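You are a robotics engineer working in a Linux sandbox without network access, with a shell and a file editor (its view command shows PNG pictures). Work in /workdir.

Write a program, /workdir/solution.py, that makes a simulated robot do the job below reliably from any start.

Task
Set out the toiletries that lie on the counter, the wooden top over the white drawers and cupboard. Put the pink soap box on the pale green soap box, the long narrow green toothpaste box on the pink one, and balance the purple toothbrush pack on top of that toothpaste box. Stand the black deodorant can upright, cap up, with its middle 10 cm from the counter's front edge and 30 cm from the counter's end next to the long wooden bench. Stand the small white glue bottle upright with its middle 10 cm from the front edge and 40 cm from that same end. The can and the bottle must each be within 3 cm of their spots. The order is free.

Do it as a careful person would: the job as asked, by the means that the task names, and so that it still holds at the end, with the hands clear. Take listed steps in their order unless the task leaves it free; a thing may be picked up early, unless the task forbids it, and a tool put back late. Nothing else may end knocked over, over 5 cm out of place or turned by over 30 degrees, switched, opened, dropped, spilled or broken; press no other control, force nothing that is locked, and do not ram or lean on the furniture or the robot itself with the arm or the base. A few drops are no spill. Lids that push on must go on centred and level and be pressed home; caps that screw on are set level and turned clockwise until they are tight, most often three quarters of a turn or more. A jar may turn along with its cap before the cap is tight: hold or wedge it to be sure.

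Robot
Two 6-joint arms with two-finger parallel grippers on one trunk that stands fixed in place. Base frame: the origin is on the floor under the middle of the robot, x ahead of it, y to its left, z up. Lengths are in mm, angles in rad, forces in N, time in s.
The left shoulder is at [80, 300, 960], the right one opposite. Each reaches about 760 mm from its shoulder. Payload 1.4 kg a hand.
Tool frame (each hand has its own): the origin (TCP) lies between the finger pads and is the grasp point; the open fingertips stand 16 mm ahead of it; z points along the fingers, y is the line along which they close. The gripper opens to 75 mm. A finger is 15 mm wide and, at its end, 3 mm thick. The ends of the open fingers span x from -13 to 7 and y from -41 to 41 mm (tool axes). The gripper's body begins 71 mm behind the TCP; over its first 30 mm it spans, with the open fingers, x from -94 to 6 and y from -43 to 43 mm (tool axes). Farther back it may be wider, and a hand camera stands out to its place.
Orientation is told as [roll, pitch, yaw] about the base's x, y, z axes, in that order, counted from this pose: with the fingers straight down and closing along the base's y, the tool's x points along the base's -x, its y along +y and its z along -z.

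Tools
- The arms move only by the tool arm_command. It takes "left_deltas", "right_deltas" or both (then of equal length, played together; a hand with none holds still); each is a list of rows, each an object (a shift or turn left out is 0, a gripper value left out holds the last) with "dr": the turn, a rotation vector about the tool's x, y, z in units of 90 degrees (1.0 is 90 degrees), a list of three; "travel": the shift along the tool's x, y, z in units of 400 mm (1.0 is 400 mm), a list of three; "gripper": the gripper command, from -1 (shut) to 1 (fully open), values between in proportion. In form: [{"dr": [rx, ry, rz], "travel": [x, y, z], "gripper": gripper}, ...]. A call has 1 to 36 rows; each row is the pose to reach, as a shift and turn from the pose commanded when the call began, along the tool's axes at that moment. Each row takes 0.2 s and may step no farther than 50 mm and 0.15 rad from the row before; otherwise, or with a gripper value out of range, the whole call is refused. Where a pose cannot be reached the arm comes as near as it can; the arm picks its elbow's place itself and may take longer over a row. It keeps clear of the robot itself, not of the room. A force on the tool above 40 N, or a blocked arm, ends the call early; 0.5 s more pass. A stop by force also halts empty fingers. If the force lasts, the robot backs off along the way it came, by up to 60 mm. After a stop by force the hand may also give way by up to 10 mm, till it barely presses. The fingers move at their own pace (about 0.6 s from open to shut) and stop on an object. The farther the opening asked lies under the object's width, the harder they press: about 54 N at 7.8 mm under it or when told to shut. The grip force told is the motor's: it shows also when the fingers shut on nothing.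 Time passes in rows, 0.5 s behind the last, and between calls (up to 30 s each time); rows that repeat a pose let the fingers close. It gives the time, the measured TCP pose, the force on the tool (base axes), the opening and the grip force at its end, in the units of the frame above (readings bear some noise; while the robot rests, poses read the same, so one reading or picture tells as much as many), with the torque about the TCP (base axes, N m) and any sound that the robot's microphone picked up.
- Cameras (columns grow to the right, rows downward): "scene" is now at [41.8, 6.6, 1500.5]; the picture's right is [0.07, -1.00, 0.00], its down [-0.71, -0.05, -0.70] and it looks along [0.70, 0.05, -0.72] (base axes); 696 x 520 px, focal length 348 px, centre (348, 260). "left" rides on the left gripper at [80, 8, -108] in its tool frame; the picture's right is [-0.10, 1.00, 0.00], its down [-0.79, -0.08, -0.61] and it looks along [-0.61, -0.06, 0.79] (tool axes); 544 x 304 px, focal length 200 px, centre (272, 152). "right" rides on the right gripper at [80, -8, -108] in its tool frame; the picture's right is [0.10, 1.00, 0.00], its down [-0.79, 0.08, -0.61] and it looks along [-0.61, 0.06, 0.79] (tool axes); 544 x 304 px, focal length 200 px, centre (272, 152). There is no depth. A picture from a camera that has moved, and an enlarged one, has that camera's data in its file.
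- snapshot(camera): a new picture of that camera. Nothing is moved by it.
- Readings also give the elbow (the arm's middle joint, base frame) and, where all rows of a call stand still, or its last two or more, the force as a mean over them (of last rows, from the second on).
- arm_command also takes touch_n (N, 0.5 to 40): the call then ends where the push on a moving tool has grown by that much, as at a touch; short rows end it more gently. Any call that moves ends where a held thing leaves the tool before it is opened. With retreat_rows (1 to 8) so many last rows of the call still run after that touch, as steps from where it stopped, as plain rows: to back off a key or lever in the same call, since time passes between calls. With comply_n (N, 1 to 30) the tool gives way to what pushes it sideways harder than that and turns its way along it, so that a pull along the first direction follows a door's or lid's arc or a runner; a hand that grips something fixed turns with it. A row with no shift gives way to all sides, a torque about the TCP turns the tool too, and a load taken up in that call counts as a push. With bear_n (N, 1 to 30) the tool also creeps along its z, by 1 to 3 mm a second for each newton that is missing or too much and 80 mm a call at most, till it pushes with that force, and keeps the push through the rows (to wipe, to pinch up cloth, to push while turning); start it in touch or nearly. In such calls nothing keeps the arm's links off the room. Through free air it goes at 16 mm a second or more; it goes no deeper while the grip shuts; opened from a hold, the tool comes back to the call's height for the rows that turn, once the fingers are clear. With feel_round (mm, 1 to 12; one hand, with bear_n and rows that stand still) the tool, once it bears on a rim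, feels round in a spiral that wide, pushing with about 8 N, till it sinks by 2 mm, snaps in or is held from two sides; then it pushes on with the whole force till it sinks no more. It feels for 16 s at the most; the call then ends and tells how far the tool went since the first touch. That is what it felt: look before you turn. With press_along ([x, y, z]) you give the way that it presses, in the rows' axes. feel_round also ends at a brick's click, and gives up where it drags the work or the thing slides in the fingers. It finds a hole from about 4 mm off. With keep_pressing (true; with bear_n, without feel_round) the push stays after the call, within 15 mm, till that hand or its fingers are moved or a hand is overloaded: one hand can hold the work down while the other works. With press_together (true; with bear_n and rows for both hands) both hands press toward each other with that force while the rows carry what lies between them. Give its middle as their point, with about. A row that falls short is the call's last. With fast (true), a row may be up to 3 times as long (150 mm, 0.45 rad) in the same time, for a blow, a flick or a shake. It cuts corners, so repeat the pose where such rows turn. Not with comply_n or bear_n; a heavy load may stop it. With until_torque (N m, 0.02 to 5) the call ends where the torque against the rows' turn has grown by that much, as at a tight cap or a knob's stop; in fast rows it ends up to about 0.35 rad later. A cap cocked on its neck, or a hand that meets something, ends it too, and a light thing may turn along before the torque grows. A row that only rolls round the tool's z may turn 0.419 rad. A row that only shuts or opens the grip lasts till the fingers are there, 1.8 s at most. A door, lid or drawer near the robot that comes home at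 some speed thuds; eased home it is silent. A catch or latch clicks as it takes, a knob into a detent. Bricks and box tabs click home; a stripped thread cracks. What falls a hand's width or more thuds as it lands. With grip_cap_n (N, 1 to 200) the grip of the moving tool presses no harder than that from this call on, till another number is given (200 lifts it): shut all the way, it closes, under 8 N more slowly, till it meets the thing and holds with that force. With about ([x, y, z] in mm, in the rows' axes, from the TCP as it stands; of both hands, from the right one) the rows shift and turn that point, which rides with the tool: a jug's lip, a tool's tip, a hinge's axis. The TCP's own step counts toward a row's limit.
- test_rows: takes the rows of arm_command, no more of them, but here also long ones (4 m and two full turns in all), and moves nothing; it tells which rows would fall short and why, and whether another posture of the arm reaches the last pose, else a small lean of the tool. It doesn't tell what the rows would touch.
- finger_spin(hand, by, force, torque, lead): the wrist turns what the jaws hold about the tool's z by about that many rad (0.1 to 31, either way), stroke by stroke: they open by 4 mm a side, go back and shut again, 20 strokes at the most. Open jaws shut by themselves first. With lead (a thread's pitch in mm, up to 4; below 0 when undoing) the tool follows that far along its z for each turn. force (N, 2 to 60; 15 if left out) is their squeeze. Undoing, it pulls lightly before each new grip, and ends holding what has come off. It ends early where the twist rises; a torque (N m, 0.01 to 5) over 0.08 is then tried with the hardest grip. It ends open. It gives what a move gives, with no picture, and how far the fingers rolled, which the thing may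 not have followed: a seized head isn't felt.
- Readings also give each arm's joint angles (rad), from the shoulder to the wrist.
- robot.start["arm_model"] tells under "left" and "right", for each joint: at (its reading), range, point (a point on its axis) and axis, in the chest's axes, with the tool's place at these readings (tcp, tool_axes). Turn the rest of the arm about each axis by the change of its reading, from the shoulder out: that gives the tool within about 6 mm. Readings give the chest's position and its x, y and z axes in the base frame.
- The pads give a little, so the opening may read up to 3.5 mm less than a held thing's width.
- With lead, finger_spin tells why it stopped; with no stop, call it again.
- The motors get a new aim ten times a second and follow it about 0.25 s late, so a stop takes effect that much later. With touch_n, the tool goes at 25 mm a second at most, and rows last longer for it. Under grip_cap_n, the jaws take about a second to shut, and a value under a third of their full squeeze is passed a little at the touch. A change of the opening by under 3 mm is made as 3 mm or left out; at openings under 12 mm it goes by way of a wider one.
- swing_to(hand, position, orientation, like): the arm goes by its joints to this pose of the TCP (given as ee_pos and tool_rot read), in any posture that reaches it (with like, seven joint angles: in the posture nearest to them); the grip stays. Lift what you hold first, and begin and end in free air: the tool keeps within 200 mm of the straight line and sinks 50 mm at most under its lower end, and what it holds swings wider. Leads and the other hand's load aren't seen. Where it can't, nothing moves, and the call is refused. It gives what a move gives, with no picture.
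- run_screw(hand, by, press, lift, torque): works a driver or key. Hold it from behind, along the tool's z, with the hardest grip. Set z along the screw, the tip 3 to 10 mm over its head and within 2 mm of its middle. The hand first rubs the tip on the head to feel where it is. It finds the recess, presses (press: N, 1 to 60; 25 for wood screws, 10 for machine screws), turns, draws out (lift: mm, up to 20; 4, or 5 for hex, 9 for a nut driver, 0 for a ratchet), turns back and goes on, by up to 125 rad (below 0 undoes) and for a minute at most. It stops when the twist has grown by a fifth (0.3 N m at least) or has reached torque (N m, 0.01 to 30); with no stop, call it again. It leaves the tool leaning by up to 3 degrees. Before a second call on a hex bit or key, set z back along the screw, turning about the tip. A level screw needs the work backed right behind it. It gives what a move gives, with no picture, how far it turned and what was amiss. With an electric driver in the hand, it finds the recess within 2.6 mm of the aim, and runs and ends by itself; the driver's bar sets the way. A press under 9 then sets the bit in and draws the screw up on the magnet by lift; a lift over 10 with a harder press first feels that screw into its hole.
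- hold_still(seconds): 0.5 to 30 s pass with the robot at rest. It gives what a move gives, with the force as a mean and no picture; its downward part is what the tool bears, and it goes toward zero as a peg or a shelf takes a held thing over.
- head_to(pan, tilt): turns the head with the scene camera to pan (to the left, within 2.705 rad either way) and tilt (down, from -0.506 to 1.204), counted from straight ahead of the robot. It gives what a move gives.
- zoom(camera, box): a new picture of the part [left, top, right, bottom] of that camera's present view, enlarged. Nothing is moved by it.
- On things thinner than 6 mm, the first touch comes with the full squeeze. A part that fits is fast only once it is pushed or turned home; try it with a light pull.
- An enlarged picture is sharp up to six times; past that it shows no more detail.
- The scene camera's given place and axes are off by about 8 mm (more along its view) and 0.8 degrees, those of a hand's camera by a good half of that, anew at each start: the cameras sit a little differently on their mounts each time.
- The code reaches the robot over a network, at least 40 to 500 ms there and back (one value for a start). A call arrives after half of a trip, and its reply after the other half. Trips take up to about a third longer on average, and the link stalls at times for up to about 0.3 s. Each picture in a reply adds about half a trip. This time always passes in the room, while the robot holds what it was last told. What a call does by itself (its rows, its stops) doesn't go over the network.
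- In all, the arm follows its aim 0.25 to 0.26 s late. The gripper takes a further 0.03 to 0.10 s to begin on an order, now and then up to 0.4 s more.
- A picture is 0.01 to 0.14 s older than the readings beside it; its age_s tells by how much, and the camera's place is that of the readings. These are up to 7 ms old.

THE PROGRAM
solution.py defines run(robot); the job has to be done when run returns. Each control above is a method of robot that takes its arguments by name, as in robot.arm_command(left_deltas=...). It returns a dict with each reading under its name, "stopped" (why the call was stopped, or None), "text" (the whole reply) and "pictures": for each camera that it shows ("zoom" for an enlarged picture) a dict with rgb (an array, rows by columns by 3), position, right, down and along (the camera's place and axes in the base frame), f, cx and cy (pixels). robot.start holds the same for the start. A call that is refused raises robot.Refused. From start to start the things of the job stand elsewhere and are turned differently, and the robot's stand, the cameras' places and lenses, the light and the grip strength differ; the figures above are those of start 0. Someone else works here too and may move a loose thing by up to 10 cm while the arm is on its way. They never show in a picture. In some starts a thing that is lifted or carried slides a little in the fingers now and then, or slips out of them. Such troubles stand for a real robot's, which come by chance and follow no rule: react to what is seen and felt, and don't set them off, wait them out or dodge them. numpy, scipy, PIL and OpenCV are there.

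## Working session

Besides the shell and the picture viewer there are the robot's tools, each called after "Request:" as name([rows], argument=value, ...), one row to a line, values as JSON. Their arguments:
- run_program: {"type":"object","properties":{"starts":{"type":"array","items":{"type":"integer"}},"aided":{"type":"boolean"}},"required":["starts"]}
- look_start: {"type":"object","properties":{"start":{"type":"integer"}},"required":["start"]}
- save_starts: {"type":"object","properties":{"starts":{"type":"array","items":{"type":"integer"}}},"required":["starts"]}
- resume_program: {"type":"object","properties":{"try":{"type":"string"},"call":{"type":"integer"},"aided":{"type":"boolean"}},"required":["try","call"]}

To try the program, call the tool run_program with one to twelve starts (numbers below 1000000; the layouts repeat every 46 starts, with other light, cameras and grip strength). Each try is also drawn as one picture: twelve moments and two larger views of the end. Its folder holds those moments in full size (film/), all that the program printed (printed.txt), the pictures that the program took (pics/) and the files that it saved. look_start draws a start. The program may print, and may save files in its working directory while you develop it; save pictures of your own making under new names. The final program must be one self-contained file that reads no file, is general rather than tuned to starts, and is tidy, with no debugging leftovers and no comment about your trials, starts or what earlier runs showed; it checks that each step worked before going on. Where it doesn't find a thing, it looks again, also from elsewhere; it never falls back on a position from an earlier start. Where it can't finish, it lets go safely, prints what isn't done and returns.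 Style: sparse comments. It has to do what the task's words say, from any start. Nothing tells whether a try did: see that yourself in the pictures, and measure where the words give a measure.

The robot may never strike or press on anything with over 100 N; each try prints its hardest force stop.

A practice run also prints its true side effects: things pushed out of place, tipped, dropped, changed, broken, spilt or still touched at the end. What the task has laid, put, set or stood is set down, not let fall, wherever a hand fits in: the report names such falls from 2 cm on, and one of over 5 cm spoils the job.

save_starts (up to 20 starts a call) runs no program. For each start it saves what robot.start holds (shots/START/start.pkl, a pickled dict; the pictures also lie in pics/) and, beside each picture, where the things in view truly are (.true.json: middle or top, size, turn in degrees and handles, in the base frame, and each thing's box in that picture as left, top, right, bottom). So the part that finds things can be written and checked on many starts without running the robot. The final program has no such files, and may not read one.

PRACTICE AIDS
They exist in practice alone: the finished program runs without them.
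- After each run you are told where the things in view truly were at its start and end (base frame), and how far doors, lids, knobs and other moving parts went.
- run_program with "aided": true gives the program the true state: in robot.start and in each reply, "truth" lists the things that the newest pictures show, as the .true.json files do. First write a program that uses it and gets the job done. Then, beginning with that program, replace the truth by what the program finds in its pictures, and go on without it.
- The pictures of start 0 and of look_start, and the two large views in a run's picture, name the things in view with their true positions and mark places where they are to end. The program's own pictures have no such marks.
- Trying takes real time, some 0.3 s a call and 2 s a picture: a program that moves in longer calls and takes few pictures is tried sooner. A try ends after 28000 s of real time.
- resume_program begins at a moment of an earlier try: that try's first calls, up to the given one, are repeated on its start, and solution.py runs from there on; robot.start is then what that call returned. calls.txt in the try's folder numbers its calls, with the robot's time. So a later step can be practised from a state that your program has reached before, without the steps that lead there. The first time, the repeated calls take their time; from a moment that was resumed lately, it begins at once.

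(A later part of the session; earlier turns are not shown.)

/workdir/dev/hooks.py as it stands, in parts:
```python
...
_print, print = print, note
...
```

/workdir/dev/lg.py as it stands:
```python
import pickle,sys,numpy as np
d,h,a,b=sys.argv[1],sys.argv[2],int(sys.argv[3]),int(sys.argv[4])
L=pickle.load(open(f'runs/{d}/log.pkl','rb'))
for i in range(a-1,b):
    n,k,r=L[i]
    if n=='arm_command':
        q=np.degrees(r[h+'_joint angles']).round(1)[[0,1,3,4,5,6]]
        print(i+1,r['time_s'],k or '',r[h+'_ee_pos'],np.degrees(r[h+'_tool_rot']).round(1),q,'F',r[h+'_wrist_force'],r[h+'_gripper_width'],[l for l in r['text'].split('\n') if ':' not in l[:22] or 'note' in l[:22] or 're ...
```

Request:
run_program(starts=[142,138,116,117,118,119,120,121,123,124,125,127])

```text
start 142: the program ran to its end; ended at 465 s after 243 calls; force stops 0; side effects: none; picture: runs/020_start142/film.png
truly, at the start (base frame, mm): soap box middle [530.0, -7.0, 915.0], turned 84.0 degrees; soap box middle [574.0, -119.0, 915.0], turned 10.0 degrees; toothpaste box middle [615.0, -285.0, 917.0], turned 109.0 degrees; toothbrush pack middle [832.0, -212.0, 907.0], turned 59.0 degrees; deodorant can middle [570.0, 278.0, 924.0], turned 180.0 degrees; counter top [768.0, 130.0, 900.0], turned 90.0 degrees; glue bottle middle [694.0, 297.0, 944.0], turned 61.0 degrees; deodorant cap middle [570.0, 328.0, 924.0], turned 180.0 degrees; glue cap middle [694.0, 297.0, 993.0], turned 61.0 degrees; orange juice bottle middle [680.0, 460.0, 1016.0], turned -100.0 degrees; drink can middle [640.0, 560.0, 957.0], turned -100.0 degrees; top drawer unit drawer middle [727.0, 430.0, 781.0], slid to 0.0 (shut 0.0, open 475.0); right stock cupboard door middle [527.0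, -219.0, 511.0], turned to 0.0 degrees (shut 0.0, open 108.0); lid middle [680.0, 460.0, 1129.0], turned -100.0 degrees; second drawer unit drawer middle [727.0, 430.0, 637.0], slid to 0.0 (shut 0.0, open 475.0)
truly, at the end (base frame, mm): soap box middle [574.0, -119.0, 946.0], turned 10.0 degrees; soap box middle [574.0, -119.0, 915.0], turned 10.0 degrees; toothpaste box middle [572.0, -118.0, 979.0], turned -170.0 degrees; toothbrush pack middle [580.0, -117.0, 1003.0], turned 10.0 degrees; deodorant can middle [587.0, 335.0, 958.0], turned 70.0 degrees; counter top [768.0, 130.0, 900.0], turned 90.0 degrees; glue bottle middle [588.0, 235.0, 944.0], turned 40.0 degrees
truly, parts that move: top drawer unit drawer slides from 0 (shut) to 475 (open) mm: 0 at the start, 0 to 0 on the way, 0 at the end; right stock cupboard door turns from 0 (shut) to 108 (open) degrees: 0 at the start, 0 to 0 on the way, 0 at the end; second drawer unit drawer slides from 0 (shut) to 475 (open) mm: 0 at the start, 0 to 0 on the way, 0 at the end; left stock cupboard door turns from 0 (shut) to 108 (open) degrees: 0 at the start, 0 to 0 on the way, 0 at the end; light switch rocker turns from -7 (shut) to 7 (open) degrees: 7 at the start, 7 to 7 on the way, 7 at the end
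can [27:the deodorant can cannot be reached that way] >can can glue >paste pink >paste paste >pack >pack pack [243:All toiletries are set out.] real 543

start 138: the program ran to its end; ended at 317 s after 166 calls; force stops 0; side effects: none; picture: runs/020_start138/film.png
truly, at the start (base frame, mm): soap box middle [396.0, 73.0, 915.0], turned -149.0 degrees; soap box middle [374.0, -86.0, 915.0], turned 117.0 degrees; toothpaste box middle [414.0, -310.0, 917.0], turned -173.0 degrees; toothbrush pack middle [628.0, -185.0, 907.0], turned 71.0 degrees; deodorant can middle [420.0, 278.0, 924.0], turned 180.0 degrees; counter top [618.0, 130.0, 900.0], turned 90.0 degrees; glue bottle middle [553.0, 174.0, 944.0], turned 120.0 degrees; deodorant cap middle [420.0, 328.0, 924.0], turned 180.0 degrees; orange juice bottle middle [530.0, 460.0, 1016.0], turned -100.0 degrees; glue cap middle [553.0, 174.0, 993.0], turned 120.0 degrees; drink can middle [490.0, 560.0, 957.0], turned -100.0 degrees; top drawer unit drawer middle [577.0, 430.0, 781.0], slid to 0.0 (shut 0.0, open 475.0)
truly, at the end (base frame, mm): soap box middle [375.0, -85.0, 946.0], turned 118.0 degrees; soap box middle [374.0, -86.0, 915.0], turned 117.0 degrees; toothpaste box middle [375.0, -86.0, 979.0], turned -86.0 degrees; toothbrush pack middle [376.0, -79.0, 1003.0], turned 96.0 degrees; deodorant can middle [440.0, 343.0, 958.0], turned 164.0 degrees; counter top [618.0, 130.0, 900.0], turned 90.0 degrees; glue bottle middle [439.0, 238.0, 944.0], turned -160.0 degrees; deodorant cap middle [440.0, 343.0, 1008.0], turned 164.0 degrees; drink can middle [490.0, 560.0, 957.0], turned -100.0 degrees; lid middle [530.0, 460.0, 1129.0], turned -100.0 degrees; orange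 juice bottle middle [530.0, 460.0, 1016.0], turned -100.0 degrees; glue cap middle [439.0, 238.0, 993.0], turned -160.0 degrees
truly, parts that move: top drawer unit drawer slides from 0 (shut) to 475 (open) mm: 0 at the start, 0 to 0 on the way, 0 at the end; second drawer unit drawer slides from 0 (shut) to 475 (open) mm: 0 at the start, 0 to 0 on the way, 0 at the end; light switch rocker turns from -7 (shut) to 7 (open) degrees: 7 at the start, 7 to 7 on the way, 7 at the end; right stock cupboard door turns from 0 (shut) to 108 (open) degrees: 0 at the start, 0 to 0 on the way, 0 at the end; left stock cupboard door turns from 0 (shut) to 108 (open) degrees: 0 at the start, 0 to 0 on the way, 0 at the end
can glue >pack pink paste pack [166:All toiletries are set out.] real 403

start 116: the program ran to its end; ended at 426 s after 219 calls; force stops 0; side effects: none; picture: runs/020_start116/film.png
truly, at the start (base frame, mm): soap box middle [519.0, 89.0, 915.0], turned -22.0 degrees; soap box middle [524.0, -100.0, 915.0], turned 126.0 degrees; toothpaste box middle [619.0, -284.0, 917.0], turned -1.0 degrees; toothbrush pack middle [698.0, -119.0, 907.0], turned 74.0 degrees; deodorant can middle [520.0, 278.0, 924.0], turned 180.0 degrees; counter top [718.0, 130.0, 900.0], turned 90.0 degrees; glue bottle middle [625.0, 131.0, 944.0], turned -59.0 degrees; orange juice bottle middle [630.0, 460.0, 1016.0], turned -100.0 degrees; glue cap middle [625.0, 131.0, 993.0], turned -59.0 degrees; top drawer unit drawer middle [677.0, 430.0, 781.0], slid to 0.0 (shut 0.0, open 475.0); drink can middle [590.0, 560.0, 957.0], turned -100.0 degrees; lid middle [630.0, 460.0, 1129.0], turned -100.0 degrees; right stock cupboard door middle [477.0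, -219.0, 511.0], turned to 0.0 degrees (shut 0.0, open 108.0); second drawer unit drawer middle [677.0, 430.0, 637.0], slid to 0.0 (shut 0.0, open 475.0); left stock cupboard door middle [477.0, 79.0, 511.0], turned to 0.0 degrees (shut 0.0, open 108.0)
truly, at the end (base frame, mm): soap box middle [524.0, -101.0, 946.0], turned -54.0 degrees; soap box middle [524.0, -100.0, 915.0], turned 126.0 degrees; toothpaste box middle [524.0, -101.0, 979.0], turned -31.0 degrees; toothbrush pack middle [527.0, -100.0, 1003.0], turned -24.0 degrees; deodorant can middle [539.0, 345.0, 958.0], turned 171.0 degrees; counter top [718.0, 130.0, 900.0], turned 90.0 degrees; glue bottle middle [537.0, 237.0, 944.0], turned 9.0 degrees; deodorant cap middle [539.0, 345.0, 1008.0], turned 171.0 degrees; drink can middle [590.0, 560.0, 957.0], turned -100.0 degrees
truly, parts that move: top drawer unit drawer slides from 0 (shut) to 475 (open) mm: 0 at the start, 0 to 0 on the way, 0 at the end; right stock cupboard door turns from 0 (shut) to 108 (open) degrees: 0 at the start, 0 to 0 on the way, 0 at the end; second drawer unit drawer slides from 0 (shut) to 475 (open) mm: 0 at the start, 0 to 0 on the way, 0 at the end; left stock cupboard door turns from 0 (shut) to 108 (open) degrees: 0 at the start, 0 to 0 on the way, 0 at the end
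can glue >pack pink paste pack [160:the grip on the toothbrush pack is wrong] pack [183:STOP stopped in row 1 (right hand): the held thing left the tool; the commanded pose is now the measured one] [183:the toothbrush pack slipped out] pack [219:All toiletries are set out.] real 499

start 117: the program ran to its end; ended at 239 s after 149 calls; force stops 0; side effects: none; picture: runs/020_start117/film.png
truly, at the start (base frame, mm): soap box middle [479.0, -26.0, 915.0], turned 45.0 degrees; soap box middle [475.0, -166.0, 915.0], turned -147.0 degrees; toothpaste box middle [480.0, -305.0, 917.0], turned 49.0 degrees; toothbrush pack middle [699.0, -278.0, 907.0], turned -146.0 degrees; deodorant can middle [470.0, 228.0, 924.0], turned 180.0 degrees; counter top [668.0, 80.0, 900.0], turned 90.0 degrees; glue bottle middle [586.0, 108.0, 944.0], turned -131.0 degrees; deodorant cap middle [470.0, 278.0, 924.0], turned 180.0 degrees; orange juice bottle middle [580.0, 410.0, 1016.0], turned -100.0 degrees; drink can middle [540.0, 510.0, 957.0], turned -100.0 degrees; top drawer unit drawer middle [627.0, 380.0, 781.0], slid to 0.0 (shut 0.0, open 475.0); glue cap middle [586.0, 108.0, 993.0], turned -131.0 degrees; lid middle [580.0, 410.0, 1129.0], turned -100.0 degrees; right stock cupboard door middle [427.0, -269.0, 511.0], turned to 0.0 degrees (shut 0.0, open 108.0); second drawer unit drawer middle [627.0, 380.0, 637.0], slid to 0.0 (shut 0.0, open 475.0)
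truly, at the end (base frame, mm): soap box middle [477.0, -167.0, 946.0], turned 33.0 degrees; soap box middle [475.0, -166.0, 915.0], turned -147.0 degrees; toothpaste box middle [477.0, -167.0, 979.0], turned 33.0 degrees; toothbrush pack middle [480.0, -165.0, 1003.0], turned -147.0 degrees; deodorant can middle [490.0, 287.0, 958.0], turned 162.0 degrees; counter top [668.0, 80.0, 900.0], turned 90.0 degrees; glue bottle middle [491.0, 189.0, 944.0], turned -108.0 degrees; drink can middle [540.0, 510.0, 957.0], turned -100.0 degrees; deodorant cap middle [490.0, 287.0, 1008.0], turned 162.0 degrees; lid middle [580.0, 410.0, 1129.0], turned -100.0 degrees
truly, parts that move: top drawer unit drawer slides from 0 (shut) to 475 (open) mm: 0 at the start, 0 to 0 on the way, 0 at the end; right stock cupboard door turns from 0 (shut) to 108 (open) degrees: 0 at the start, 0 to 0 on the way, 0 at the end; second drawer unit drawer slides from 0 (shut) to 475 (open) mm: 0 at the start, 0 to 0 on the way, 0 at the end; left stock cupboard door turns from 0 (shut) to 108 (open) degrees: 0 at the start, 0 to 0 on the way, 0 at the end; light switch rocker turns from -7 (shut) to 7 (open) degrees: 7 at the start, 7 to 7 on the way, 7 at the end
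can glue pink paste pack [149:All toiletries are set out.] real 310

start 118: the program ran to its end; ended at 341 s after 169 calls; force stops 0; side effects: none; picture: runs/020_start118/film.png
truly, at the start (base frame, mm): soap box middle [500.0, 17.0, 915.0], turned 42.0 degrees; soap box middle [506.0, -219.0, 915.0], turned -124.0 degrees; toothpaste box middle [530.0, -319.0, 917.0], turned -3.0 degrees; toothbrush pack middle [711.0, -170.0, 907.0], turned 55.0 degrees; deodorant can middle [520.0, 228.0, 924.0], turned 180.0 degrees; counter top [718.0, 80.0, 900.0], turned 90.0 degrees; glue bottle middle [632.0, 223.0, 944.0], turned 100.0 degrees; deodorant cap middle [520.0, 278.0, 924.0], turned 180.0 degrees; glue cap middle [632.0, 223.0, 993.0], turned 100.0 degrees; orange juice bottle middle [630.0, 410.0, 1016.0], turned -100.0 degrees; drink can middle [590.0, 510.0, 957.0], turned -100.0 degrees; top drawer unit drawer middle [677.0, 380.0, 781.0], slid to 0.0 (shut 0.0, open 475.0); lid middle [630.0, 410.0, 1129.0], turned -100.0 degrees; second drawer unit drawer middle [677.0, 380.0, 637.0], slid to 0.0 (shut 0.0, open 475.0); right stock cupboard door middle [477.0, -269.0, 511.0], turned to 0.0 degrees (shut 0.0, open 108.0)
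truly, at the end (base frame, mm): soap box middle [505.0, -220.0, 946.0], turned 56.0 degrees; soap box middle [506.0, -219.0, 915.0], turned -124.0 degrees; toothpaste box middle [508.0, -219.0, 979.0], turned 57.0 degrees; toothbrush pack middle [509.0, -214.0, 1003.0], turned 57.0 degrees; deodorant can middle [541.0, 289.0, 958.0], turned 163.0 degrees; counter top [718.0, 80.0, 900.0], turned 90.0 degrees; glue bottle middle [538.0, 186.0, 944.0], turned 98.0 degrees; drink can middle [590.0, 510.0, 957.0], turned -100.0 degrees; deodorant cap middle [541.0, 289.0, 1008.0], turned 163.0 degrees
truly, parts that move: top drawer unit drawer slides from 0 (shut) to 475 (open) mm: 0 at the start, 0 to 0 on the way, 0 at the end; second drawer unit drawer slides from 0 (shut) to 475 (open) mm: 0 at the start, 0 to 0 on the way, 0 at the end; right stock cupboard door turns from 0 (shut) to 108 (open) degrees: 0 at the start, 0 to 0 on the way, 0 at the end; left stock cupboard door turns from 0 (shut) to 108 (open) degrees: 0 at the start, 0 to 0 on the way, 0 at the end
can glue >pack pink paste pack [169:All toiletries are set out.] real 406

start 119: the program ran to its end; ended at 390 s after 209 calls; force stops 0; side effects: none; picture: runs/020_start119/film.png
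truly, at the start (base frame, mm): soap box middle [428.0, 86.0, 915.0], turned -57.0 degrees; soap box middle [460.0, -180.0, 915.0], turned 122.0 degrees; toothpaste box middle [470.0, -326.0, 917.0], turned -168.0 degrees; toothbrush pack middle [667.0, -234.0, 907.0], turned -142.0 degrees; deodorant can middle [470.0, 228.0, 924.0], turned 180.0 degrees; counter top [668.0, 80.0, 900.0], turned 90.0 degrees; glue bottle middle [578.0, 85.0, 944.0], turned -71.0 degrees; deodorant cap middle [470.0, 278.0, 924.0], turned 180.0 degrees; orange juice bottle middle [580.0, 410.0, 1016.0], turned -100.0 degrees; drink can middle [540.0, 510.0, 957.0], turned -100.0 degrees; top drawer unit drawer middle [627.0, 380.0, 781.0], slid to 0.0 (shut 0.0, open 475.0); glue cap middle [578.0, 85.0, 993.0], turned -71.0 degrees; lid middle [580.0, 410.0, 1129.0], turned -100.0 degrees; right stock cupboard door middle [427.0, -269.0, 511.0], turned to 0.0 degrees (shut 0.0, open 108.0); second drawer unit drawer middle [627.0, 380.0, 637.0], slid to 0.0 (shut 0.0, open 475.0)
truly, at the end (base frame, mm): soap box middle [460.0, -181.0, 946.0], turned -59.0 degrees; soap box middle [460.0, -180.0, 915.0], turned 122.0 degrees; toothpaste box middle [457.0, -178.0, 979.0], turned 129.0 degrees; toothbrush pack middle [456.0, -177.0, 1003.0], turned 136.0 degrees; deodorant can middle [490.0, 292.0, 958.0], turned 174.0 degrees; counter top [668.0, 80.0, 900.0], turned 90.0 degrees; glue bottle middle [486.0, 186.0, 944.0], turned 8.0 degrees; drink can middle [540.0, 510.0, 957.0], turned -100.0 degrees; deodorant cap middle [490.0, 292.0, 1008.0], turned 174.0 degrees; lid middle [580.0, 410.0, 1129.0], turned -100.0 degrees
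truly, parts that move: top drawer unit drawer slides from 0 (shut) to 475 (open) mm: 0 at the start, 0 to 0 on the way, 0 at the end; right stock cupboard door turns from 0 (shut) to 108 (open) degrees: 0 at the start, 0 to 0 on the way, 0 at the end; second drawer unit drawer slides from 0 (shut) to 475 (open) mm: 0 at the start, 0 to 0 on the way, 0 at the end; left stock cupboard door turns from 0 (shut) to 108 (open) degrees: 0 at the start, 0 to 0 on the way, 0 at the end; light switch rocker turns from -7 (shut) to 7 (open) degrees: 7 at the start, 7 to 7 on the way, 7 at the end
can [40:the deodorant can has not come down on its place] [42:the left arm fell short] [51:the deodorant can has not come down on its place] can glue pink paste pack [209:All toiletries are set out.] real 490

start 120: the program ran to its end; ended at 274 s after 158 calls; force stops 0; side effects: none; picture: runs/020_start120/film.png
truly, at the start (base frame, mm): soap box middle [496.0, 32.0, 915.0], turned -77.0 degrees; soap box middle [430.0, -227.0, 915.0], turned 152.0 degrees; toothpaste box middle [483.0, -338.0, 917.0], turned -7.0 degrees; toothbrush pack middle [685.0, -209.0, 907.0], turned 146.0 degrees; deodorant can middle [470.0, 278.0, 924.0], turned 180.0 degrees; counter top [668.0, 130.0, 900.0], turned 90.0 degrees; glue bottle middle [610.0, 253.0, 944.0], turned 135.0 degrees; deodorant cap middle [470.0, 328.0, 924.0], turned 180.0 degrees; glue cap middle [610.0, 253.0, 993.0], turned 135.0 degrees; orange juice bottle middle [580.0, 460.0, 1016.0], turned -100.0 degrees; drink can middle [540.0, 560.0, 957.0], turned -100.0 degrees; top drawer unit drawer middle [627.0, 430.0, 781.0], slid to 0.0 (shut 0.0, open 475.0); right stock cupboard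 door middle [427.0, -219.0, 511.0], turned to 0.0 degrees (shut 0.0, open 108.0); lid middle [580.0, 460.0, 1129.0], turned -100.0 degrees; second drawer unit drawer middle [627.0, 430.0, 637.0], slid to 0.0 (shut 0.0, open 475.0)
truly, at the end (base frame, mm): soap box middle [430.0, -226.0, 946.0], turned 153.0 degrees; soap box middle [430.0, -227.0, 915.0], turned 152.0 degrees; toothpaste box middle [428.0, -226.0, 979.0], turned -27.0 degrees; toothbrush pack middle [432.0, -225.0, 1003.0], turned 153.0 degrees; deodorant can middle [490.0, 338.0, 958.0], turned 165.0 degrees; counter top [668.0, 130.0, 900.0], turned 90.0 degrees; glue bottle middle [492.0, 235.0, 944.0], turned 149.0 degrees; deodorant cap middle [490.0, 338.0, 1008.0], turned 165.0 degrees; drink can middle [540.0, 560.0, 957.0], turned -100.0 degrees; lid middle [580.0, 460.0, 1129.0], turned -100.0 degrees; orange juice bottle middle [580.0, 460.0, 1016.0], turned -100.0 degrees
truly, parts that move: top drawer unit drawer slides from 0 (shut) to 475 (open) mm: 0 at the start, 0 to 0 on the way, 0 at the end; right stock cupboard door turns from 0 (shut) to 108 (open) degrees: 0 at the start, 0 to 0 on the way, 0 at the end; second drawer unit drawer slides from 0 (shut) to 475 (open) mm: 0 at the start, 0 to 0 on the way, 0 at the end; left stock cupboard door turns from 0 (shut) to 108 (open) degrees: 0 at the start, 0 to 0 on the way, 0 at the end
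can glue pink paste pack [158:All toiletries are set out.] real 339

start 121: the program ran to its end; ended at 341 s after 157 calls; force stops 0; side effects: none; picture: runs/020_start121/film.png
truly, at the start (base frame, mm): soap box middle [483.0, 62.0, 915.0], turned 71.0 degrees; soap box middle [436.0, -155.0, 915.0], turned -73.0 degrees; toothpaste box middle [632.0, -302.0, 917.0], turned 13.0 degrees; toothbrush pack middle [703.0, -195.0, 907.0], turned -21.0 degrees; deodorant can middle [470.0, 278.0, 924.0], turned 180.0 degrees; counter top [668.0, 130.0, 900.0], turned 90.0 degrees; glue bottle middle [572.0, 286.0, 944.0], turned -155.0 degrees; deodorant cap middle [470.0, 328.0, 924.0], turned 180.0 degrees; glue cap middle [572.0, 286.0, 993.0], turned -155.0 degrees; orange juice bottle middle [580.0, 460.0, 1016.0], turned -100.0 degrees; drink can middle [540.0, 560.0, 957.0], turned -100.0 degrees; top drawer unit drawer middle [627.0, 430.0, 781.0], slid to 0.0 (shut 0.0, open 475.0); right stock cupboard door middle [427.0, -219.0, 511.0], turned to 0.0 degrees (shut 0.0, open 108.0); lid middle [580.0, 460.0, 1129.0], turned -100.0 degrees; second drawer unit drawer middle [627.0, 430.0, 637.0], slid to 0.0 (shut 0.0, open 475.0)
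truly, at the end (base frame, mm): soap box middle [436.0, -155.0, 946.0], turned 91.0 degrees; soap box middle [436.0, -155.0, 915.0], turned -73.0 degrees; toothpaste box middle [438.0, -157.0, 979.0], turned 84.0 degrees; toothbrush pack middle [439.0, -163.0, 1003.0], turned 76.0 degrees; deodorant can middle [488.0, 342.0, 958.0], turned 165.0 degrees; counter top [668.0, 130.0, 900.0], turned 90.0 degrees; glue bottle middle [489.0, 236.0, 944.0], turned -151.0 degrees; deodorant cap middle [488.0, 342.0, 1008.0], turned 165.0 degrees; drink can middle [540.0, 560.0, 957.0], turned -100.0 degrees; lid middle [580.0, 460.0, 1129.0], turned -100.0 degrees; orange juice bottle middle [580.0, 460.0, 1016.0], turned -100.0 degrees
truly, parts that move: top drawer unit drawer slides from 0 (shut) to 475 (open) mm: 0 at the start, 0 to 0 on the way, 0 at the end; right stock cupboard door turns from 0 (shut) to 108 (open) degrees: 0 at the start, 0 to 0 on the way, 0 at the end; second drawer unit drawer slides from 0 (shut) to 475 (open) mm: 0 at the start, 0 to 0 on the way, 0 at the end; left stock cupboard door turns from 0 (shut) to 108 (open) degrees: 0 at the start, 0 to 0 on the way, 0 at the end; light switch rocker turns from -7 (shut) to 7 (open) degrees: 7 at the start, 7 to 7 on the way, 7 at the end
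can glue pink paste pack [157:All toiletries are set out.] real 410

start 123: the program ran to its end; ended at 300 s after 180 calls; force stops 0; side effects: none; picture: runs/020_start123/film.png
truly, at the start (base frame, mm): soap box middle [491.0, -92.0, 915.0], turned -142.0 degrees; soap box middle [492.0, -203.0, 915.0], turned -176.0 degrees; toothpaste box middle [517.0, -318.0, 917.0], turned 30.0 degrees; toothbrush pack middle [647.0, -122.0, 907.0], turned 60.0 degrees; deodorant can middle [520.0, 228.0, 924.0], turned 180.0 degrees; counter top [718.0, 80.0, 900.0], turned 90.0 degrees; glue bottle middle [639.0, 236.0, 944.0], turned -54.0 degrees; deodorant cap middle [520.0, 278.0, 924.0], turned 180.0 degrees; glue cap middle [639.0, 236.0, 993.0], turned -54.0 degrees; orange juice bottle middle [630.0, 410.0, 1016.0], turned -100.0 degrees; drink can middle [590.0, 510.0, 957.0], turned -100.0 degrees; top drawer unit drawer middle [677.0, 380.0, 781.0], slid to 0.0 (shut 0.0, open 475.0); lid middle [630.0, 410.0, 1129.0], turned -100.0 degrees; second drawer unit drawer middle [677.0, 380.0, 637.0], slid to 0.0 (shut 0.0, open 475.0); right stock cupboard door middle [477.0, -269.0, 511.0], turned to 0.0 degrees (shut 0.0, open 108.0)
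truly, at the end (base frame, mm): soap box middle [491.0, -203.0, 946.0], turned -176.0 degrees; soap box middle [492.0, -203.0, 915.0], turned -176.0 degrees; toothpaste box middle [492.0, -203.0, 979.0], turned 4.0 degrees; toothbrush pack middle [497.0, -204.0, 1003.0], turned 12.0 degrees; deodorant can middle [541.0, 290.0, 958.0], turned 164.0 degrees; counter top [718.0, 80.0, 900.0], turned 90.0 degrees; glue bottle middle [535.0, 189.0, 944.0], turned -50.0 degrees
truly, parts that move: top drawer unit drawer slides from 0 (shut) to 475 (open) mm: 0 at the start, 0 to 0 on the way, 0 at the end; second drawer unit drawer slides from 0 (shut) to 475 (open) mm: 0 at the start, 0 to 0 on the way, 0 at the end; right stock cupboard door turns from 0 (shut) to 108 (open) degrees: 0 at the start, 0 to 0 on the way, 0 at the end; parcel scale tare button slides from 0 (shut) to 2 (open) mm: -0 at the start, -0 to -0 on the way, -0 at the end; left stock cupboard door turns from 0 (shut) to 108 (open) degrees: 0 at the start, 0 to 0 on the way, 0 at the end
can glue >pack pink paste pack [180:All toiletries are set out.] real 369

start 124: the program ran to its end; ended at 301 s after 177 calls; force stops 0; side effects: none; picture: runs/020_start124/film.png
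truly, at the start (base frame, mm): soap box middle [480.0, 39.0, 915.0], turned -142.0 degrees; soap box middle [425.0, -280.0, 915.0], turned 175.0 degrees; toothpaste box middle [518.0, -405.0, 917.0], turned -138.0 degrees; toothbrush pack middle [704.0, -230.0, 907.0], turned -81.0 degrees; deodorant can middle [470.0, 178.0, 924.0], turned 180.0 degrees; counter top [668.0, 30.0, 900.0], turned 90.0 degrees; glue bottle middle [582.0, 214.0, 944.0], turned -30.0 degrees; deodorant cap middle [470.0, 228.0, 924.0], turned 180.0 degrees; drink can middle [540.0, 460.0, 957.0], turned -100.0 degrees; orange juice bottle middle [580.0, 360.0, 1016.0], turned -100.0 degrees; glue cap middle [582.0, 214.0, 993.0], turned -30.0 degrees; top drawer unit drawer middle [627.0, 330.0, 781.0], slid to 0.0 (shut 0.0, open 475.0); lid middle [580.0, 360.0, 1129.0], turned -100.0 degrees; right stock cupboard door middle [427.0, -319.0, 511.0], turned to 0.0 degrees (shut 0.0, open 108.0); second drawer unit drawer middle [627.0, 330.0, 637.0], slid to 0.0 (shut 0.0, open 475.0)
truly, at the end (base frame, mm): soap box middle [426.0, -278.0, 946.0], turned 175.0 degrees; soap box middle [425.0, -280.0, 915.0], turned 175.0 degrees; toothpaste box middle [425.0, -277.0, 979.0], turned 175.0 degrees; toothbrush pack middle [426.0, -275.0, 1003.0], turned -5.0 degrees; deodorant can middle [490.0, 239.0, 958.0], turned 154.0 degrees; counter top [668.0, 30.0, 900.0], turned 90.0 degrees; glue bottle middle [492.0, 137.0, 944.0], turned 0.0 degrees; drink can middle [540.0, 460.0, 957.0], turned -100.0 degrees; deodorant cap middle [490.0, 239.0, 1008.0], turned 154.0 degrees
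truly, parts that move: top drawer unit drawer slides from 0 (shut) to 475 (open) mm: 0 at the start, 0 to 0 on the way, 0 at the end; right stock cupboard door turns from 0 (shut) to 108 (open) degrees: 0 at the start, 0 to 0 on the way, 0 at the end; second drawer unit drawer slides from 0 (shut) to 475 (open) mm: 0 at the start, 0 to 0 on the way, 0 at the end; parcel scale tare button slides from 0 (shut) to 2 (open) mm: -0 at the start, -0 to -0 on the way, -0 at the end; light switch rocker turns from -7 (shut) to 7 (open) degrees: 7 at the start, 7 to 7 on the way, 7 at the end; left stock cupboard door turns from 0 (shut) to 108 (open) degrees: 0 at the start, 0 to 0 on the way, 0 at the end
can glue >pack pink paste pack [177:All toiletries are set out.] real 382

start 125: the program ran to its end; ended at 404 s after 174 calls; force stops 0; side effects: none; picture: runs/020_start125/film.png
truly, at the start (base frame, mm): soap box middle [483.0, 98.0, 915.0], turned -78.0 degrees; soap box middle [474.0, -19.0, 915.0], turned 170.0 degrees; toothpaste box middle [431.0, -211.0, 917.0], turned 101.0 degrees; toothbrush pack middle [656.0, -202.0, 907.0], turned 89.0 degrees; deodorant can middle [470.0, 328.0, 924.0], turned 180.0 degrees; counter top [668.0, 180.0, 900.0], turned 90.0 degrees; glue bottle middle [575.0, 281.0, 944.0], turned 168.0 degrees; deodorant cap middle [470.0, 378.0, 924.0], turned 180.0 degrees; glue cap middle [575.0, 281.0, 993.0], turned 168.0 degrees; orange juice bottle middle [580.0, 510.0, 1016.0], turned -100.0 degrees; top drawer unit drawer middle [627.0, 480.0, 781.0], slid to 0.0 (shut 0.0, open 475.0); drink can middle [540.0, 610.0, 957.0], turned -100.0 degrees; right stock cupboard door middle [427.0,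 -169.0, 511.0], turned to 0.0 degrees (shut 0.0, open 108.0); lid middle [580.0, 510.0, 1129.0], turned -100.0 degrees; left stock cupboard door middle [427.0, 129.0, 511.0], turned to 0.0 degrees (shut 0.0, open 108.0); second drawer unit drawer middle [627.0, 480.0, 637.0], slid to 0.0 (shut 0.0, open 475.0)
truly, at the end (base frame, mm): soap box middle [474.0, -20.0, 946.0], turned -10.0 degrees; soap box middle [474.0, -19.0, 915.0], turned 170.0 degrees; toothpaste box middle [474.0, -19.0, 979.0], turned -10.0 degrees; toothbrush pack middle [476.0, -20.0, 1003.0], turned -10.0 degrees; deodorant can middle [489.0, 391.0, 958.0], turned 171.0 degrees; counter top [668.0, 180.0, 900.0], turned 90.0 degrees; glue bottle middle [489.0, 292.0, 944.0], turned -162.0 degrees; deodorant cap middle [489.0, 391.0, 1008.0], turned 171.0 degrees; drink can middle [540.0, 610.0, 957.0], turned -100.0 degrees; glue cap middle [489.0, 292.0, 994.0], turned -162.0 degrees; lid middle [580.0, 510.0, 1129.0], turned -100.0 degrees; orange juice bottle middle [580.0, 510.0, 1016.0], turned -100.0 degrees
truly, parts that move: top drawer unit drawer slides from 0 (shut) to 475 (open) mm: 0 at the start, 0 to 0 on the way, 0 at the end; right stock cupboard door turns from 0 (shut) to 108 (open) degrees: 0 at the start, 0 to 0 on the way, 0 at the end; left stock cupboard door turns from 0 (shut) to 108 (open) degrees: 0 at the start, 0 to 0 on the way, 0 at the end; second drawer unit drawer slides from 0 (shut) to 475 (open) mm: 0 at the start, 0 to 0 on the way, 0 at the end
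can glue >pack pink paste [118:the toothpaste box is not where it was seen] paste pack [174:All toiletries are set out.] real 466

start 127: the program ran to its end; ended at 336 s after 181 calls; force stops 0; side effects: none; picture: runs/020_start127/film.png
truly, at the start (base frame, mm): soap box middle [508.0, -5.0, 915.0], turned -47.0 degrees; soap box middle [495.0, -129.0, 915.0], turned 17.0 degrees; toothpaste box middle [579.0, -337.0, 917.0], turned -159.0 degrees; toothbrush pack middle [675.0, -120.0, 907.0], turned 81.0 degrees; deodorant can middle [520.0, 228.0, 924.0], turned 180.0 degrees; counter top [718.0, 80.0, 900.0], turned 90.0 degrees; glue bottle middle [666.0, 213.0, 944.0], turned 147.0 degrees; deodorant cap middle [520.0, 278.0, 924.0], turned 180.0 degrees; orange juice bottle middle [630.0, 410.0, 1016.0], turned -100.0 degrees; drink can middle [590.0, 510.0, 957.0], turned -100.0 degrees; glue cap middle [666.0, 213.0, 993.0], turned 147.0 degrees; top drawer unit drawer middle [677.0, 380.0, 781.0], slid to 0.0 (shut 0.0, open 475.0); lid middle [630.0, 410.0, 1129.0], turned -100.0 degrees; second drawer unit drawer middle [677.0, 380.0, 637.0], slid to 0.0 (shut 0.0, open 475.0); right stock cupboard door middle [477.0, -269.0, 511.0], turned to 0.0 degrees (shut 0.0, open 108.0)
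truly, at the end (base frame, mm): soap box middle [493.0, -130.0, 946.0], turned -20.0 degrees; soap box middle [495.0, -129.0, 915.0], turned 17.0 degrees; toothpaste box middle [491.0, -130.0, 979.0], turned 159.0 degrees; toothbrush pack middle [494.0, -133.0, 1003.0], turned -21.0 degrees; deodorant can middle [539.0, 290.0, 958.0], turned 165.0 degrees; counter top [718.0, 80.0, 900.0], turned 90.0 degrees; glue bottle middle [536.0, 184.0, 944.0], turned -160.0 degrees; drink can middle [590.0, 510.0, 957.0], turned -100.0 degrees; deodorant cap middle [539.0, 290.0, 1008.0], turned 165.0 degrees
truly, parts that move: top drawer unit drawer slides from 0 (shut) to 475 (open) mm: 0 at the start, 0 to 0 on the way, 0 at the end; second drawer unit drawer slides from 0 (shut) to 475 (open) mm: 0 at the start, 0 to 0 on the way, 0 at the end; right stock cupboard door turns from 0 (shut) to 108 (open) degrees: 0 at the start, 0 to 0 on the way, 0 at the end; left stock cupboard door turns from 0 (shut) to 108 (open) degrees: 0 at the start, 0 to 0 on the way, 0 at the end
can glue >pack pink paste pack [181:All toiletries are set out.] real 403
```

```bash
cd /workdir && sed -n '/^\[14[0-9]\] FETCH pack/,$p' runs/020_start116/notes.txt | cut -c1-190; echo; sed -n '2,/^\[7[0-9]\]/p' runs/020_start119/notes.txt | cut -c1-190
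```

```text
[145] FETCH pack right cost 14.2 tilt 50 lean 0 q [  7  56  43  41 -37 -40] [-42.8   0.   12.2]
[149] look r d [-0.3  3.   3.6  1.4 -1.6  0.1] counter:1.00/49 paste:0.96/71 pink:0.90/66 green:0.98/76 pack:0.91/35
[151] look r d [-0.4 -1.1  0.4 -0.   0.  -0.1] counter:1.00/44 paste:0.90/37 can:0.99/4 glue:0.94/7 pink:0.84/72 green:0.93/72 pack:1.00/45
[154]   glide 21 x 3 left [ 0.8 -0.5  7.2] F [ 9.1 -0.7  2.1]
[155] look r d [ 0.3 -0.1 -0.9 -0.2  0.1 -0.5] counter:1.00/42 paste:0.64/19 can:1.00/4 glue:0.92/12 pink:0.97/54 green:0.98/57 pack:1.00/44
[159]   grip 34.3 12.0
[160] Trying again: the grip on the toothbrush pack is wrong
[165] survey juice:0.56 paste:0.87 can:0.94 drink:0.55 glue:0.85 pink:0.83 green:0.77 pack:0.86  
[165] FETCH pack right cost 15.3 tilt 49 lean 0 q [  3  50  52  43 -38 -45] [-88.    0.   12.3]
[169] look r d [-0.2  2.2  2.3  0.5 -0.2  0.2] counter:1.00/59 paste:1.00/55 pink:0.93/53 green:0.98/60 pack:1.00/38
[172] look r d [-0.2  1.1 -0.3 -0.2  0.   0.2] counter:1.00/53 paste:1.00/40 pink:0.97/57 green:0.97/63 pack:1.00/32
[175] look r d [ 0.4 -1.2 -0.9 -0.   0.  -0.1] counter:1.00/48 paste:0.96/35 pink:0.98/59 green:0.96/67 pack:1.00/25
[179]   glide 0 x 3 left [ 0.2 -0.1  1.5] F [ 5.5 -0.2  0.2]
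[180]   grip 19.6 10.5
[181]   glide 60 x 1 left [ 1.1 -1.6  6.8] F [7.  0.9 0.2]
[183] STOP stopped in row 1 (right hand): the held thing left the tool; the commanded pose is now the measured one
[183]   grip 0.0 0.1
[183] Trying again: the toothbrush pack slipped out
[184]   grip 0.0 0.1
[188] survey juice:0.56 paste:0.85 can:0.95 drink:0.56 glue:0.84 pink:0.84 green:0.83 pack:0.87[ 3.3 -5.2 -0.8]  
[188] FETCH pack right cost 11.9 tilt 50 lean 0 q [  6  56  43  44 -36 -41] [-24.    0.   12.2]
[192] look r d [-0.9 -0.8  0.3  0.   0.  -0.3] counter:1.00/50 paste:0.96/64 pink:0.88/64 green:0.94/72 pack:0.97/38
[195]   glide 35 x 3 left [3.8 0.3 3.3] F [ 0.8 -0.6 -0.8]
[196] look r d [ 0.4 -0.6 -0.8 -0.1  0.1  0. ] counter:1.00/43 paste:0.86/31 pink:0.99/70 green:0.95/73 pack:0.88/49
[198] look r d [-0.1  0.5  0.  -0.  -0.  -0.1] counter:1.00/44 paste:0.96/31 can:1.00/4 pink:0.97/70 green:0.94/70 pack:0.95/37
[200] look r d [ 0.6 -1.6  0.  -0.  -0.1  0. ] counter:1.00/43 paste:0.97/33 can:1.00/4 glue:0.88/8 pink:0.99/53 green:0.97/57 pack:0.96/62
[204]   glide 4 x 3 left [ 1.2 -0.6  2.1] F [-13.8  -1.1  -2.7]
[205]   grip 19.8 11.3
[206]   glide 60 x 1 left [1.7 1.8 3.2] F [-2.3  0.4 -3.6]
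[207] held pack moved [-0.  -5.2  0.6] [ 0.1 -0.   0.4] [ 1. 67.] w 19.8
[210] held pack moved [-0.3 -0.   0.2] [-0.1 -0.1  0.1] [ 1. 64.] w 19.8
[210] look r d [ 0.8 -1.2 -1.5 -1.2  1.7  0.1] counter:1.00/69 paste:1.00/16 pink:1.00/9 green:1.00/3
[213] held pack moved [-0.1 -0.1 -0.1] [ 0. -0.  0.] [ 1. 65.] w 19.8
[213] look r d [-0.4  0.9 -1.8 -0.2 -0.1  0.1] counter:1.00/79 paste:0.91/7 pink:0.92/10 green:1.00/5
[214]   glide 17 x 1 left [-2.1 -1.4 -2.9] F [7.2 8.3 3.4]
[219] survey juice:0.56 pack:0.93 paste:0.57 can:0.94 drink:0.55 glue:0.84 pink:0.86 green:0.66  
[219] All toiletries are set out.

[20] FETCH can left cost 5.5 tilt 34 lean 4 q [ 0 27 84 65 33 89] [-1.2  0.3  1.7]
[25] look l d [-4.5 14.   7.  -1.7 -3.4  1.7] counter:0.98/64 green:0.99/23 pink:0.90/28 pack:1.00/7 paste:1.00/19 can:1.00/52 glue:1.00/7
[27] look l d [-0.  -0.6 -0.9 -0.1  0.1 -0.1] counter:1.00/62 green:0.96/25 pink:0.99/22 pack:1.00/5 paste:1.00/20 can:0.99/60 glue:0.96/4
[29] look l d [ 0.4 -0.3 -0.8 -0.4  0.3  0.1] counter:1.00/64 green:1.00/17 pink:1.00/5 pack:0.90/2 paste:0.86/7 can:0.98/60
[30]   grip 47.5 35.3
[32] held can moved [ 0.1  0.1 -1.1] [-0.  -0.1 -0. ] [ 1. 50.] w 47.5
[35] held can moved [-0.   0.2 -0.3] [-0.1 -0.1 -0.1] [ 1. 50.] w 47.5
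[35] look l d [-4.  -2.5 -1.4 -2.5  1.2  0.1] counter:1.00/36 glue:0.13/8
[37] held can moved [0.1 0.  0. ] [-0.  -0.2  0. ] [ 1. 50.] w 47.5
[37] look l d [ 0.3  0.  -0.1 -0.1 -0.1 -0.2] counter:1.00/39
[38]   glide 17 x 1 left [ -1.6   0.1 -16.4] F [0.4 0.6 5.5]
[39]   glide 16 x 1 left [ -2.5  -0.8 -15.2] F [-3.3  1.9  6.6]
[40]   glide 15 x 1 left [ -2.6  -0.5 -14.2] F [-1.9 -0.1 10.9]
[40] Trying again: the deodorant can has not come down on its place
[41] survey green:0.98 pink:0.86 pack:0.92 paste:0.86 glue:0.00 juice:0.52 drink:0.24  
[42] Trying again: the left arm fell short
[43] survey green:0.98 pink:0.82 pack:0.92 paste:0.86 glue:0.79 juice:0.48 drink:0.29  
[45] held can moved [ 0.2 -0.   0.3] [ 0.  -3.4  0.1] [ 1. 52.] w 47.5
[45] look l d [-0.4 -0.   0.1  0.1  0.1  0.2] counter:1.00/34
[48] held can moved [-0.1  0.1  0.1] [-0.1 -0.3 -0.1] [ 1. 52.] w 47.5
[48] look l d [-0.1  0.1  0.1  0.1  0.   0. ] counter:0.81/36
[49]   glide 18 x 1 left [ -3.6  -0.5 -17.5] F [ 1.4 -2.1  3.7]
[50]   glide 18 x 1 left [ -2.8   0.8 -16.3] F [-4.2  4.   6.3]
[51]   glide 17 x 1 left [ -4.2  -1.7 -14.8] F [0.3 1.4 8.4]
[51] Trying again: the deodorant can has not come down on its place
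[52] survey green:0.98 pink:0.80 pack:0.92 paste:0.86 glue:0.94 juice:0.54 drink:0.30  
[54] held can moved [0.2 0.1 0.2] [-0.  -4.1 -0. ] [ 1. 53.] w 47.5
[54] look l d [  1.4   4.1 -12.1   1.4   1.9  -1. ] counter:1.00/23 green:0.98/74 pink:1.00/30 pack:1.00/27 glue:0.97/29
[56] held can moved [-0.  -0.2  0.1] [ 0.1 -0.1  0.1] [ 0.9 53. ] w 47.5
[56] look l d [ 0.9  2.  -1.6  0.2  0.  -0.2] counter:1.00/23 green:0.92/60 pink:1.00/43 pack:1.00/25 glue:0.89/24
[57]   glide 18 x 1 left [ 0.7 -0.6 -4.4] F [ 0.8 -2.6  1.2]
[64] survey juice:0.59 can:0.94 drink:0.66 glue:0.76 paste:0.85 green:0.98 pink:0.88 pack:0.92  
[64] FETCH can left cost 0.3 tilt 44 lean 0 q [-35  26  77  32   1   5] [-1.1  3.3 11.2]
[69] look l d [-0.6 -8.3 16.2  0.8 -1.6 -0.3] counter:0.99/83 can:1.00/52 glue:0.92/43 paste:0.99/47 green:0.98/54 pack:0.95/9
[72] look l d [ 0.5 -0.8  0.4  0.1  0.1 -0.3] counter:1.00/77 can:1.00/70 glue:0.97/62 paste:1.00/46 green:1.00/54 pink:0.91/21 pack:0.89/9
```

```bash
cd /workdir && python dev/lg.py 020_start119 left 32 62 | cut -c1-170; sed -n '2,/^\[6[0-9]\]/p' runs/020_start142/notes.txt | cut -c1-190
```

```text
33 53.4  [470.0, 302.4, 982.5] [   3.4   15.1 -103.8] [ 11.7  24.8  77.7  73.4 104.9 -93.1] F [-0.2, 0.8, -1.9] 47.5 ["left joints allow a turn about the tool's z of: [0.
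34 56.6  [489.1, 290.6, 998.7] [  -7.1   56.4 -121.4] [ 23.6  29.9  87.9  63.1 146.6 -93.5] F [4.7, -2.7, 1.1] 47.5 ["left joints allow a turn about the tool's z of: [0.3
36 59.7  [492.5, 295.5, 973.4] [  -6.7   60.  -120.8] [ 23.2  32.5  92.4  55.4 150.2 -93.6] F [2.9, -5.1, -0.8] 47.5 ["left joints allow a turn about the tool's z of: [0.
38 62.6  [492.8, 295.4, 972.4] [  -6.    62.4 -120.4] [ 23.4  32.9  93.7  53.2 152.6 -93.4] F [0.4, 0.6, 5.5] 47.5 ["left joints allow a turn about the tool's z of: [0.34
39 64.4  [493.7, 296.3, 971.2] [  -7.1   62.7 -121.1] [ 23.3  33.5  93.1  53.8 152.9 -93.2] F [-3.3, 1.9, 6.6] 47.5 ["left joints allow a turn about the tool's z of: [0.3
40 66.2  [493.8, 296.0, 970.2] [  -7.1   62.9 -120.9] [ 23.4  34.   92.8  54.2 153.1 -92.6] F [-1.9, -0.1, 10.9] 47.5 ["left joints allow a turn about the tool's z of: [0
42 68.6  [489.0, 298.1, 974.2] [  -7.8   55.6 -120.6] [ 22.5  32.   90.   60.  146.  -93. ] F [-0.2, 0.6, -1.0] 47.5 ["left joints allow a turn about the tool's z of: [0.
44 70.9  [488.0, 297.4, 983.7] [  -9.9   55.1 -122.7] [ 22.6  31.4  88.4  63.  145.7 -93.5] F [-0.6, 1.4, -4.5] 47.5 ["left joints allow a turn about the tool's z of: [0.
46 73.3  [493.7, 296.4, 975.9] [  -6.6   62.9 -120.8] [ 23.3  32.9  93.1  53.9 153.1 -93.5] F [-2.0, 2.9, 0.7] 47.5 ["left joints allow a turn about the tool's z of: [0.3
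47 74.6  [491.8, 295.2, 973.6] [  -7.9   63.4 -121.8] [ 23.6  33.5  93.2  54.6 153.7 -92.5] F [-2.5, 3.2, 0.1] 47.5 ["left joints allow a turn about the tool's z of: [0.3
49 77.5  [495.2, 295.7, 973.5] [  -6.2   66.4 -120.7] [ 23.6  33.8  94.7  50.4 156.5 -93.8] F [1.4, -2.1, 3.7] 47.5 ["left joints allow a turn about the tool's z of: [0.3
50 79.3  [494.4, 294.4, 972.3] [  -6.1   67.4 -120.4] [ 23.8  34.6  94.6  50.8 157.6 -92.5] F [-4.2, 4.0, 6.3] 47.5 ["left joints allow a turn about the tool's z of: [0.3
51 81.1  [495.8, 296.9, 970.8] [  -7.5   67.1 -121.6] [ 23.4  34.7  94.5  50.6 157.3 -93.4] F [0.3, 1.4, 8.4] 47.5 ["left joints allow a turn about the tool's z of: [0.34
53 86.3  [493.9, 5.8, 989.2] [  -4.8   51.6 -157.2] [  51.3   44.2   64.    59.7  140.7 -109.3] F [-3.2, 6.4, -0.4] 47.5 ["left joints allow a turn about the tool's z of:
55 89.5  [492.5, -0.1, 987.4] [  -6.8   64.7 -157.8] [  53.3   46.2   69.7   49.5  154.  -109.3] F [0.6, 0.2, 0.4] 47.5 ["left joints allow a turn about the tool's z of: 
57 92.6  [491.8, -1.3, 974.3] [  -4.2   66.9 -154.9] [  53.6   47.6   71.8   45.3  156.  -108.5] F [0.8, -2.6, 1.2] 47.5 ["left joints allow a turn about the tool's z of:
58 94.0  [491.7, -1.9, 974.2] [  -3.9   67.  -154.6] [  53.7   47.6   71.8   45.1  156.1 -108.5] F [0.6, 1.1, 0.7] 74.6 ["left joints allow a turn about the tool's z of: 
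59 96.3  [454.5, -19.5, 1019.0] [  -4.6   67.7 -155.4] [ 58.6  47.4  61.8  66.3 157.7 -96.7] F [-3.2, 11.2, -0.5] 74.6 ["left joints allow a turn about the tool's z of: [
60 100.3  [485.8, 190.4, 1124.0] [ 43.3  32.1 -83.2] [ 34.6  22.9  65.2  69.1 138.  -71.9] F [6.1, -7.4, 4.1] 74.6 ["left joints allow a turn about the tool's z of: [0.69
61 104.0  [396.8, 421.9, 1125.1] [ 37.1  -5.2 -36.3] [ -4.2   3.7  76.1  70.8 114.3 -45.3] F [6.7, 0.2, 6.1] 74.6 ["left joints allow a turn about the tool's z of: [1.222
62 107.7  [243.4, 488.5, 1129.9] [ 13.7 -33.3  21. ] [-41.9 -16.6  87.7  73.2  91.8 -17.3] F [1.6, -0.1, 3.0] 74.6 ["left joints allow a turn about the tool's z of: [1.74
[6]   glide 131 x 1 left [ 1.4 -0.4  5.7] F [-7.  -0.5 -5.2]
[23] survey green:0.98[ 575.6 -109.5  915.5] pink:0.96[528.7   1.5 915.5] paste:0.87[ 619.7 -274.6  917. ] glue:0.80[686.5 309.8 954. ] pack:0.82[ 834.8 -196.4  907.5] can:0.73[561.8 293.9 9
[23] FETCH can left cost 10.9 tilt 34 lean 13 q [ 5 42 58 68 32 95] [-7.7  1.   4.2]
[27] look l d [-8.9  8.8  3.9  1.3 -2.   0.4] counter:1.00/70 green:1.00/20 pink:0.97/26 paste:0.90/10 glue:0.93/63 pack:1.00/6 can:1.00/55
[27] Trying again: the deodorant can cannot be reached that way
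[30] survey juice:0.48 drink:0.50 glue:0.80 can:0.74 paste:0.87 green:0.94 pink:0.92 pack:0.82  
[30] SHOVE can left cost 1.2 tilt 27 at [  0.  -27.5  19.2] [ 0.  45.9  1.8] from [562.  294.3 924.5] 92 to [525.5 286.1 924.5] 114
[31]   grip 0.0 29.8
[34] look l d [ 2.2 -0.5  0.7 -0.3  0.7 -0.3] counter:1.00/87 glue:0.94/48 can:1.00/54
[37]   glide 31 x 3 left [0.5 0.7 1.7] F [-1.5  0.3 -2.2]
[38] look l d [-1.6 -0.5 -0.6  0.1  0.2 -0.1] counter:1.00/95 glue:0.90/57 can:1.00/52
[40]   glide 54 x 1 left [-7.7  1.  -6.8] F [ 6.6 -0.2  1.5]
[41]   glide 45 x 1 left [ 4.9 -1.   4.4] F [-10.2   0.4  -3. ]
[46] survey juice:0.47 drink:0.51 glue:0.79 can:0.79[10.   5.9  0. ] paste:0.87 green:0.98 pink:0.95 pack:0.82  
[46] FETCH can left cost 5.0 tilt 28 lean -5 q [ 12  45  64  66  28 -88] [-0.3  0.4  2.9]
[50] look l d [-2.6  4.1 -4.  -0.3 -0.3 -0.2] counter:1.00/27 glue:0.93/61 can:0.96/63
[53] look l d [-0.1 -1.8 -0.   0.   0.1 -0.3] counter:1.00/23 glue:0.91/66 can:0.94/65
[56] look l d [-0.2  0.2  0.  -0.  -0.   0. ] counter:1.00/22 glue:0.95/47 can:0.99/68
[57]   grip 47.4 39.0
[58]   glide 60 x 1 left [0.2 1.1 4.8] F [-9.4 -3.5 -4.2]
[59] held can moved [-0.2  0.3  0.1] [ 0.  -0.2 -0. ] [ 1. 41.] w 47.4
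[62] held can moved [ 0.  -0.2 -0.2] [-0.1 -0.1  0.1] [ 1. 41.] w 47.4
```

```bash
cd /workdir && grep -nE "glide|held can|held glue" runs/020_start117/notes.txt | head -12 | cut -c1-120; cat > solution.py <<'E'
import numpy as np
from scipy.spatial.transform import Rotation
DOWN=np.diag([-1.,1,-1])
def show(r,tag):
    print(tag,r['time_s'],r['left_ee_pos'],np.degrees(r['left_tool_rot']).round(1),r['left_wrist_force'],r['stopped'],[l for l in r['text'].split('\n') if ':' not in l[:26] and 'joints allow' not in l])
def truth(robot):
    t=robot.snapshot(camera='left').get('truth') or []
    print('   ',[x for x in t if 'deodorant can' in str(x) or 'glue bottle' in str(x)])
def run(robot):
    r=robot.start;show(r,'start');truth(robot)
    R=Rotation.from_euler('xyz',r['left_tool_rot']).as_matrix()@DOWN
    d=(R.T@[0,0,-1.]).tolist()
    for i in range(3):
        r=robot.arm_command(left_deltas=[{}]*6,bear_n=1.5,press_along=d);show(r,'bear');truth(robot)
    r=robot.arm_command(left_deltas=[{'gripper':1}]*2);show(r,'open');truth(robot)
    r=robot.arm_command(left_deltas=[{'travel':(R.T@[0,0,10.*k]/400).tolist()} for k in range(1,4)]);show(r,'up30');truth(robot)
E
sed -n 30,42p runs/020_start117/calls.txt | cut -c1-100
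```

```text
4:[28]   glide 28 x 3 left [-0.7  0.5  1.9] F [2.9 0.4 0.3]
8:[33]   glide 60 x 1 left [3.4 1.  2.4] F [-8.9 -2.1 -5. ]
9:[34] held can moved [-0.3 -0.1 -0.7] [-0.1  0.  -0.2] [ 1. 55.] w 47.5
10:[37] held can moved [ 0.1  0.2 -0.2] [-0.1 -0.  -0.1] [ 1. 55.] w 47.5
12:[40] held can moved [-0.   0.1 -0.1] [-0.1 -0.1 -0.1] [ 1. 55.] w 47.5
14:[41]   glide 18 x 1 left [-2.2  0.9 -3.2] F [-1.4  1.8  1.6]
15:[43]   glide 60 x 1 left [-0.1 -0.3 -2.9] F [-4.2  3.3 -0.8]
20:[58]   glide 38 x 3 left [ 0.7 -0.9  3.4] F [-5.5  2.7 -0.6]
23:[61]   glide 60 x 1 left [ 1.1  0.5 10.1] F [ 5.3 -2.8 -2. ]
24:[62] held glue moved [-0.3 -0.1  0.3] [ 0.1  0.2 -0.1] [ 1. 31.] w 33.8
25:[64] held glue moved [-0.2  0.1  0. ] [-0.   0.4  0.1] [ 1. 31.] w 33.8
27:[67]   glide 34 x 3 left [ 1.2 -1.5  2.9] F [-2.5  1.1 -1.8]
30 36.3 s arm_command
31 36.4 s snapshot
32 38.1 s arm_command
33 40.2 s arm_command
34 40.3 s snapshot
35 44.0 s arm_command
36 47.0 s arm_command
37 47.0 s snapshot
38 49.2 s arm_command
39 50.1 s arm_command
40 50.2 s snapshot
41 52.3 s arm_command
42 53.5 s arm_command
```

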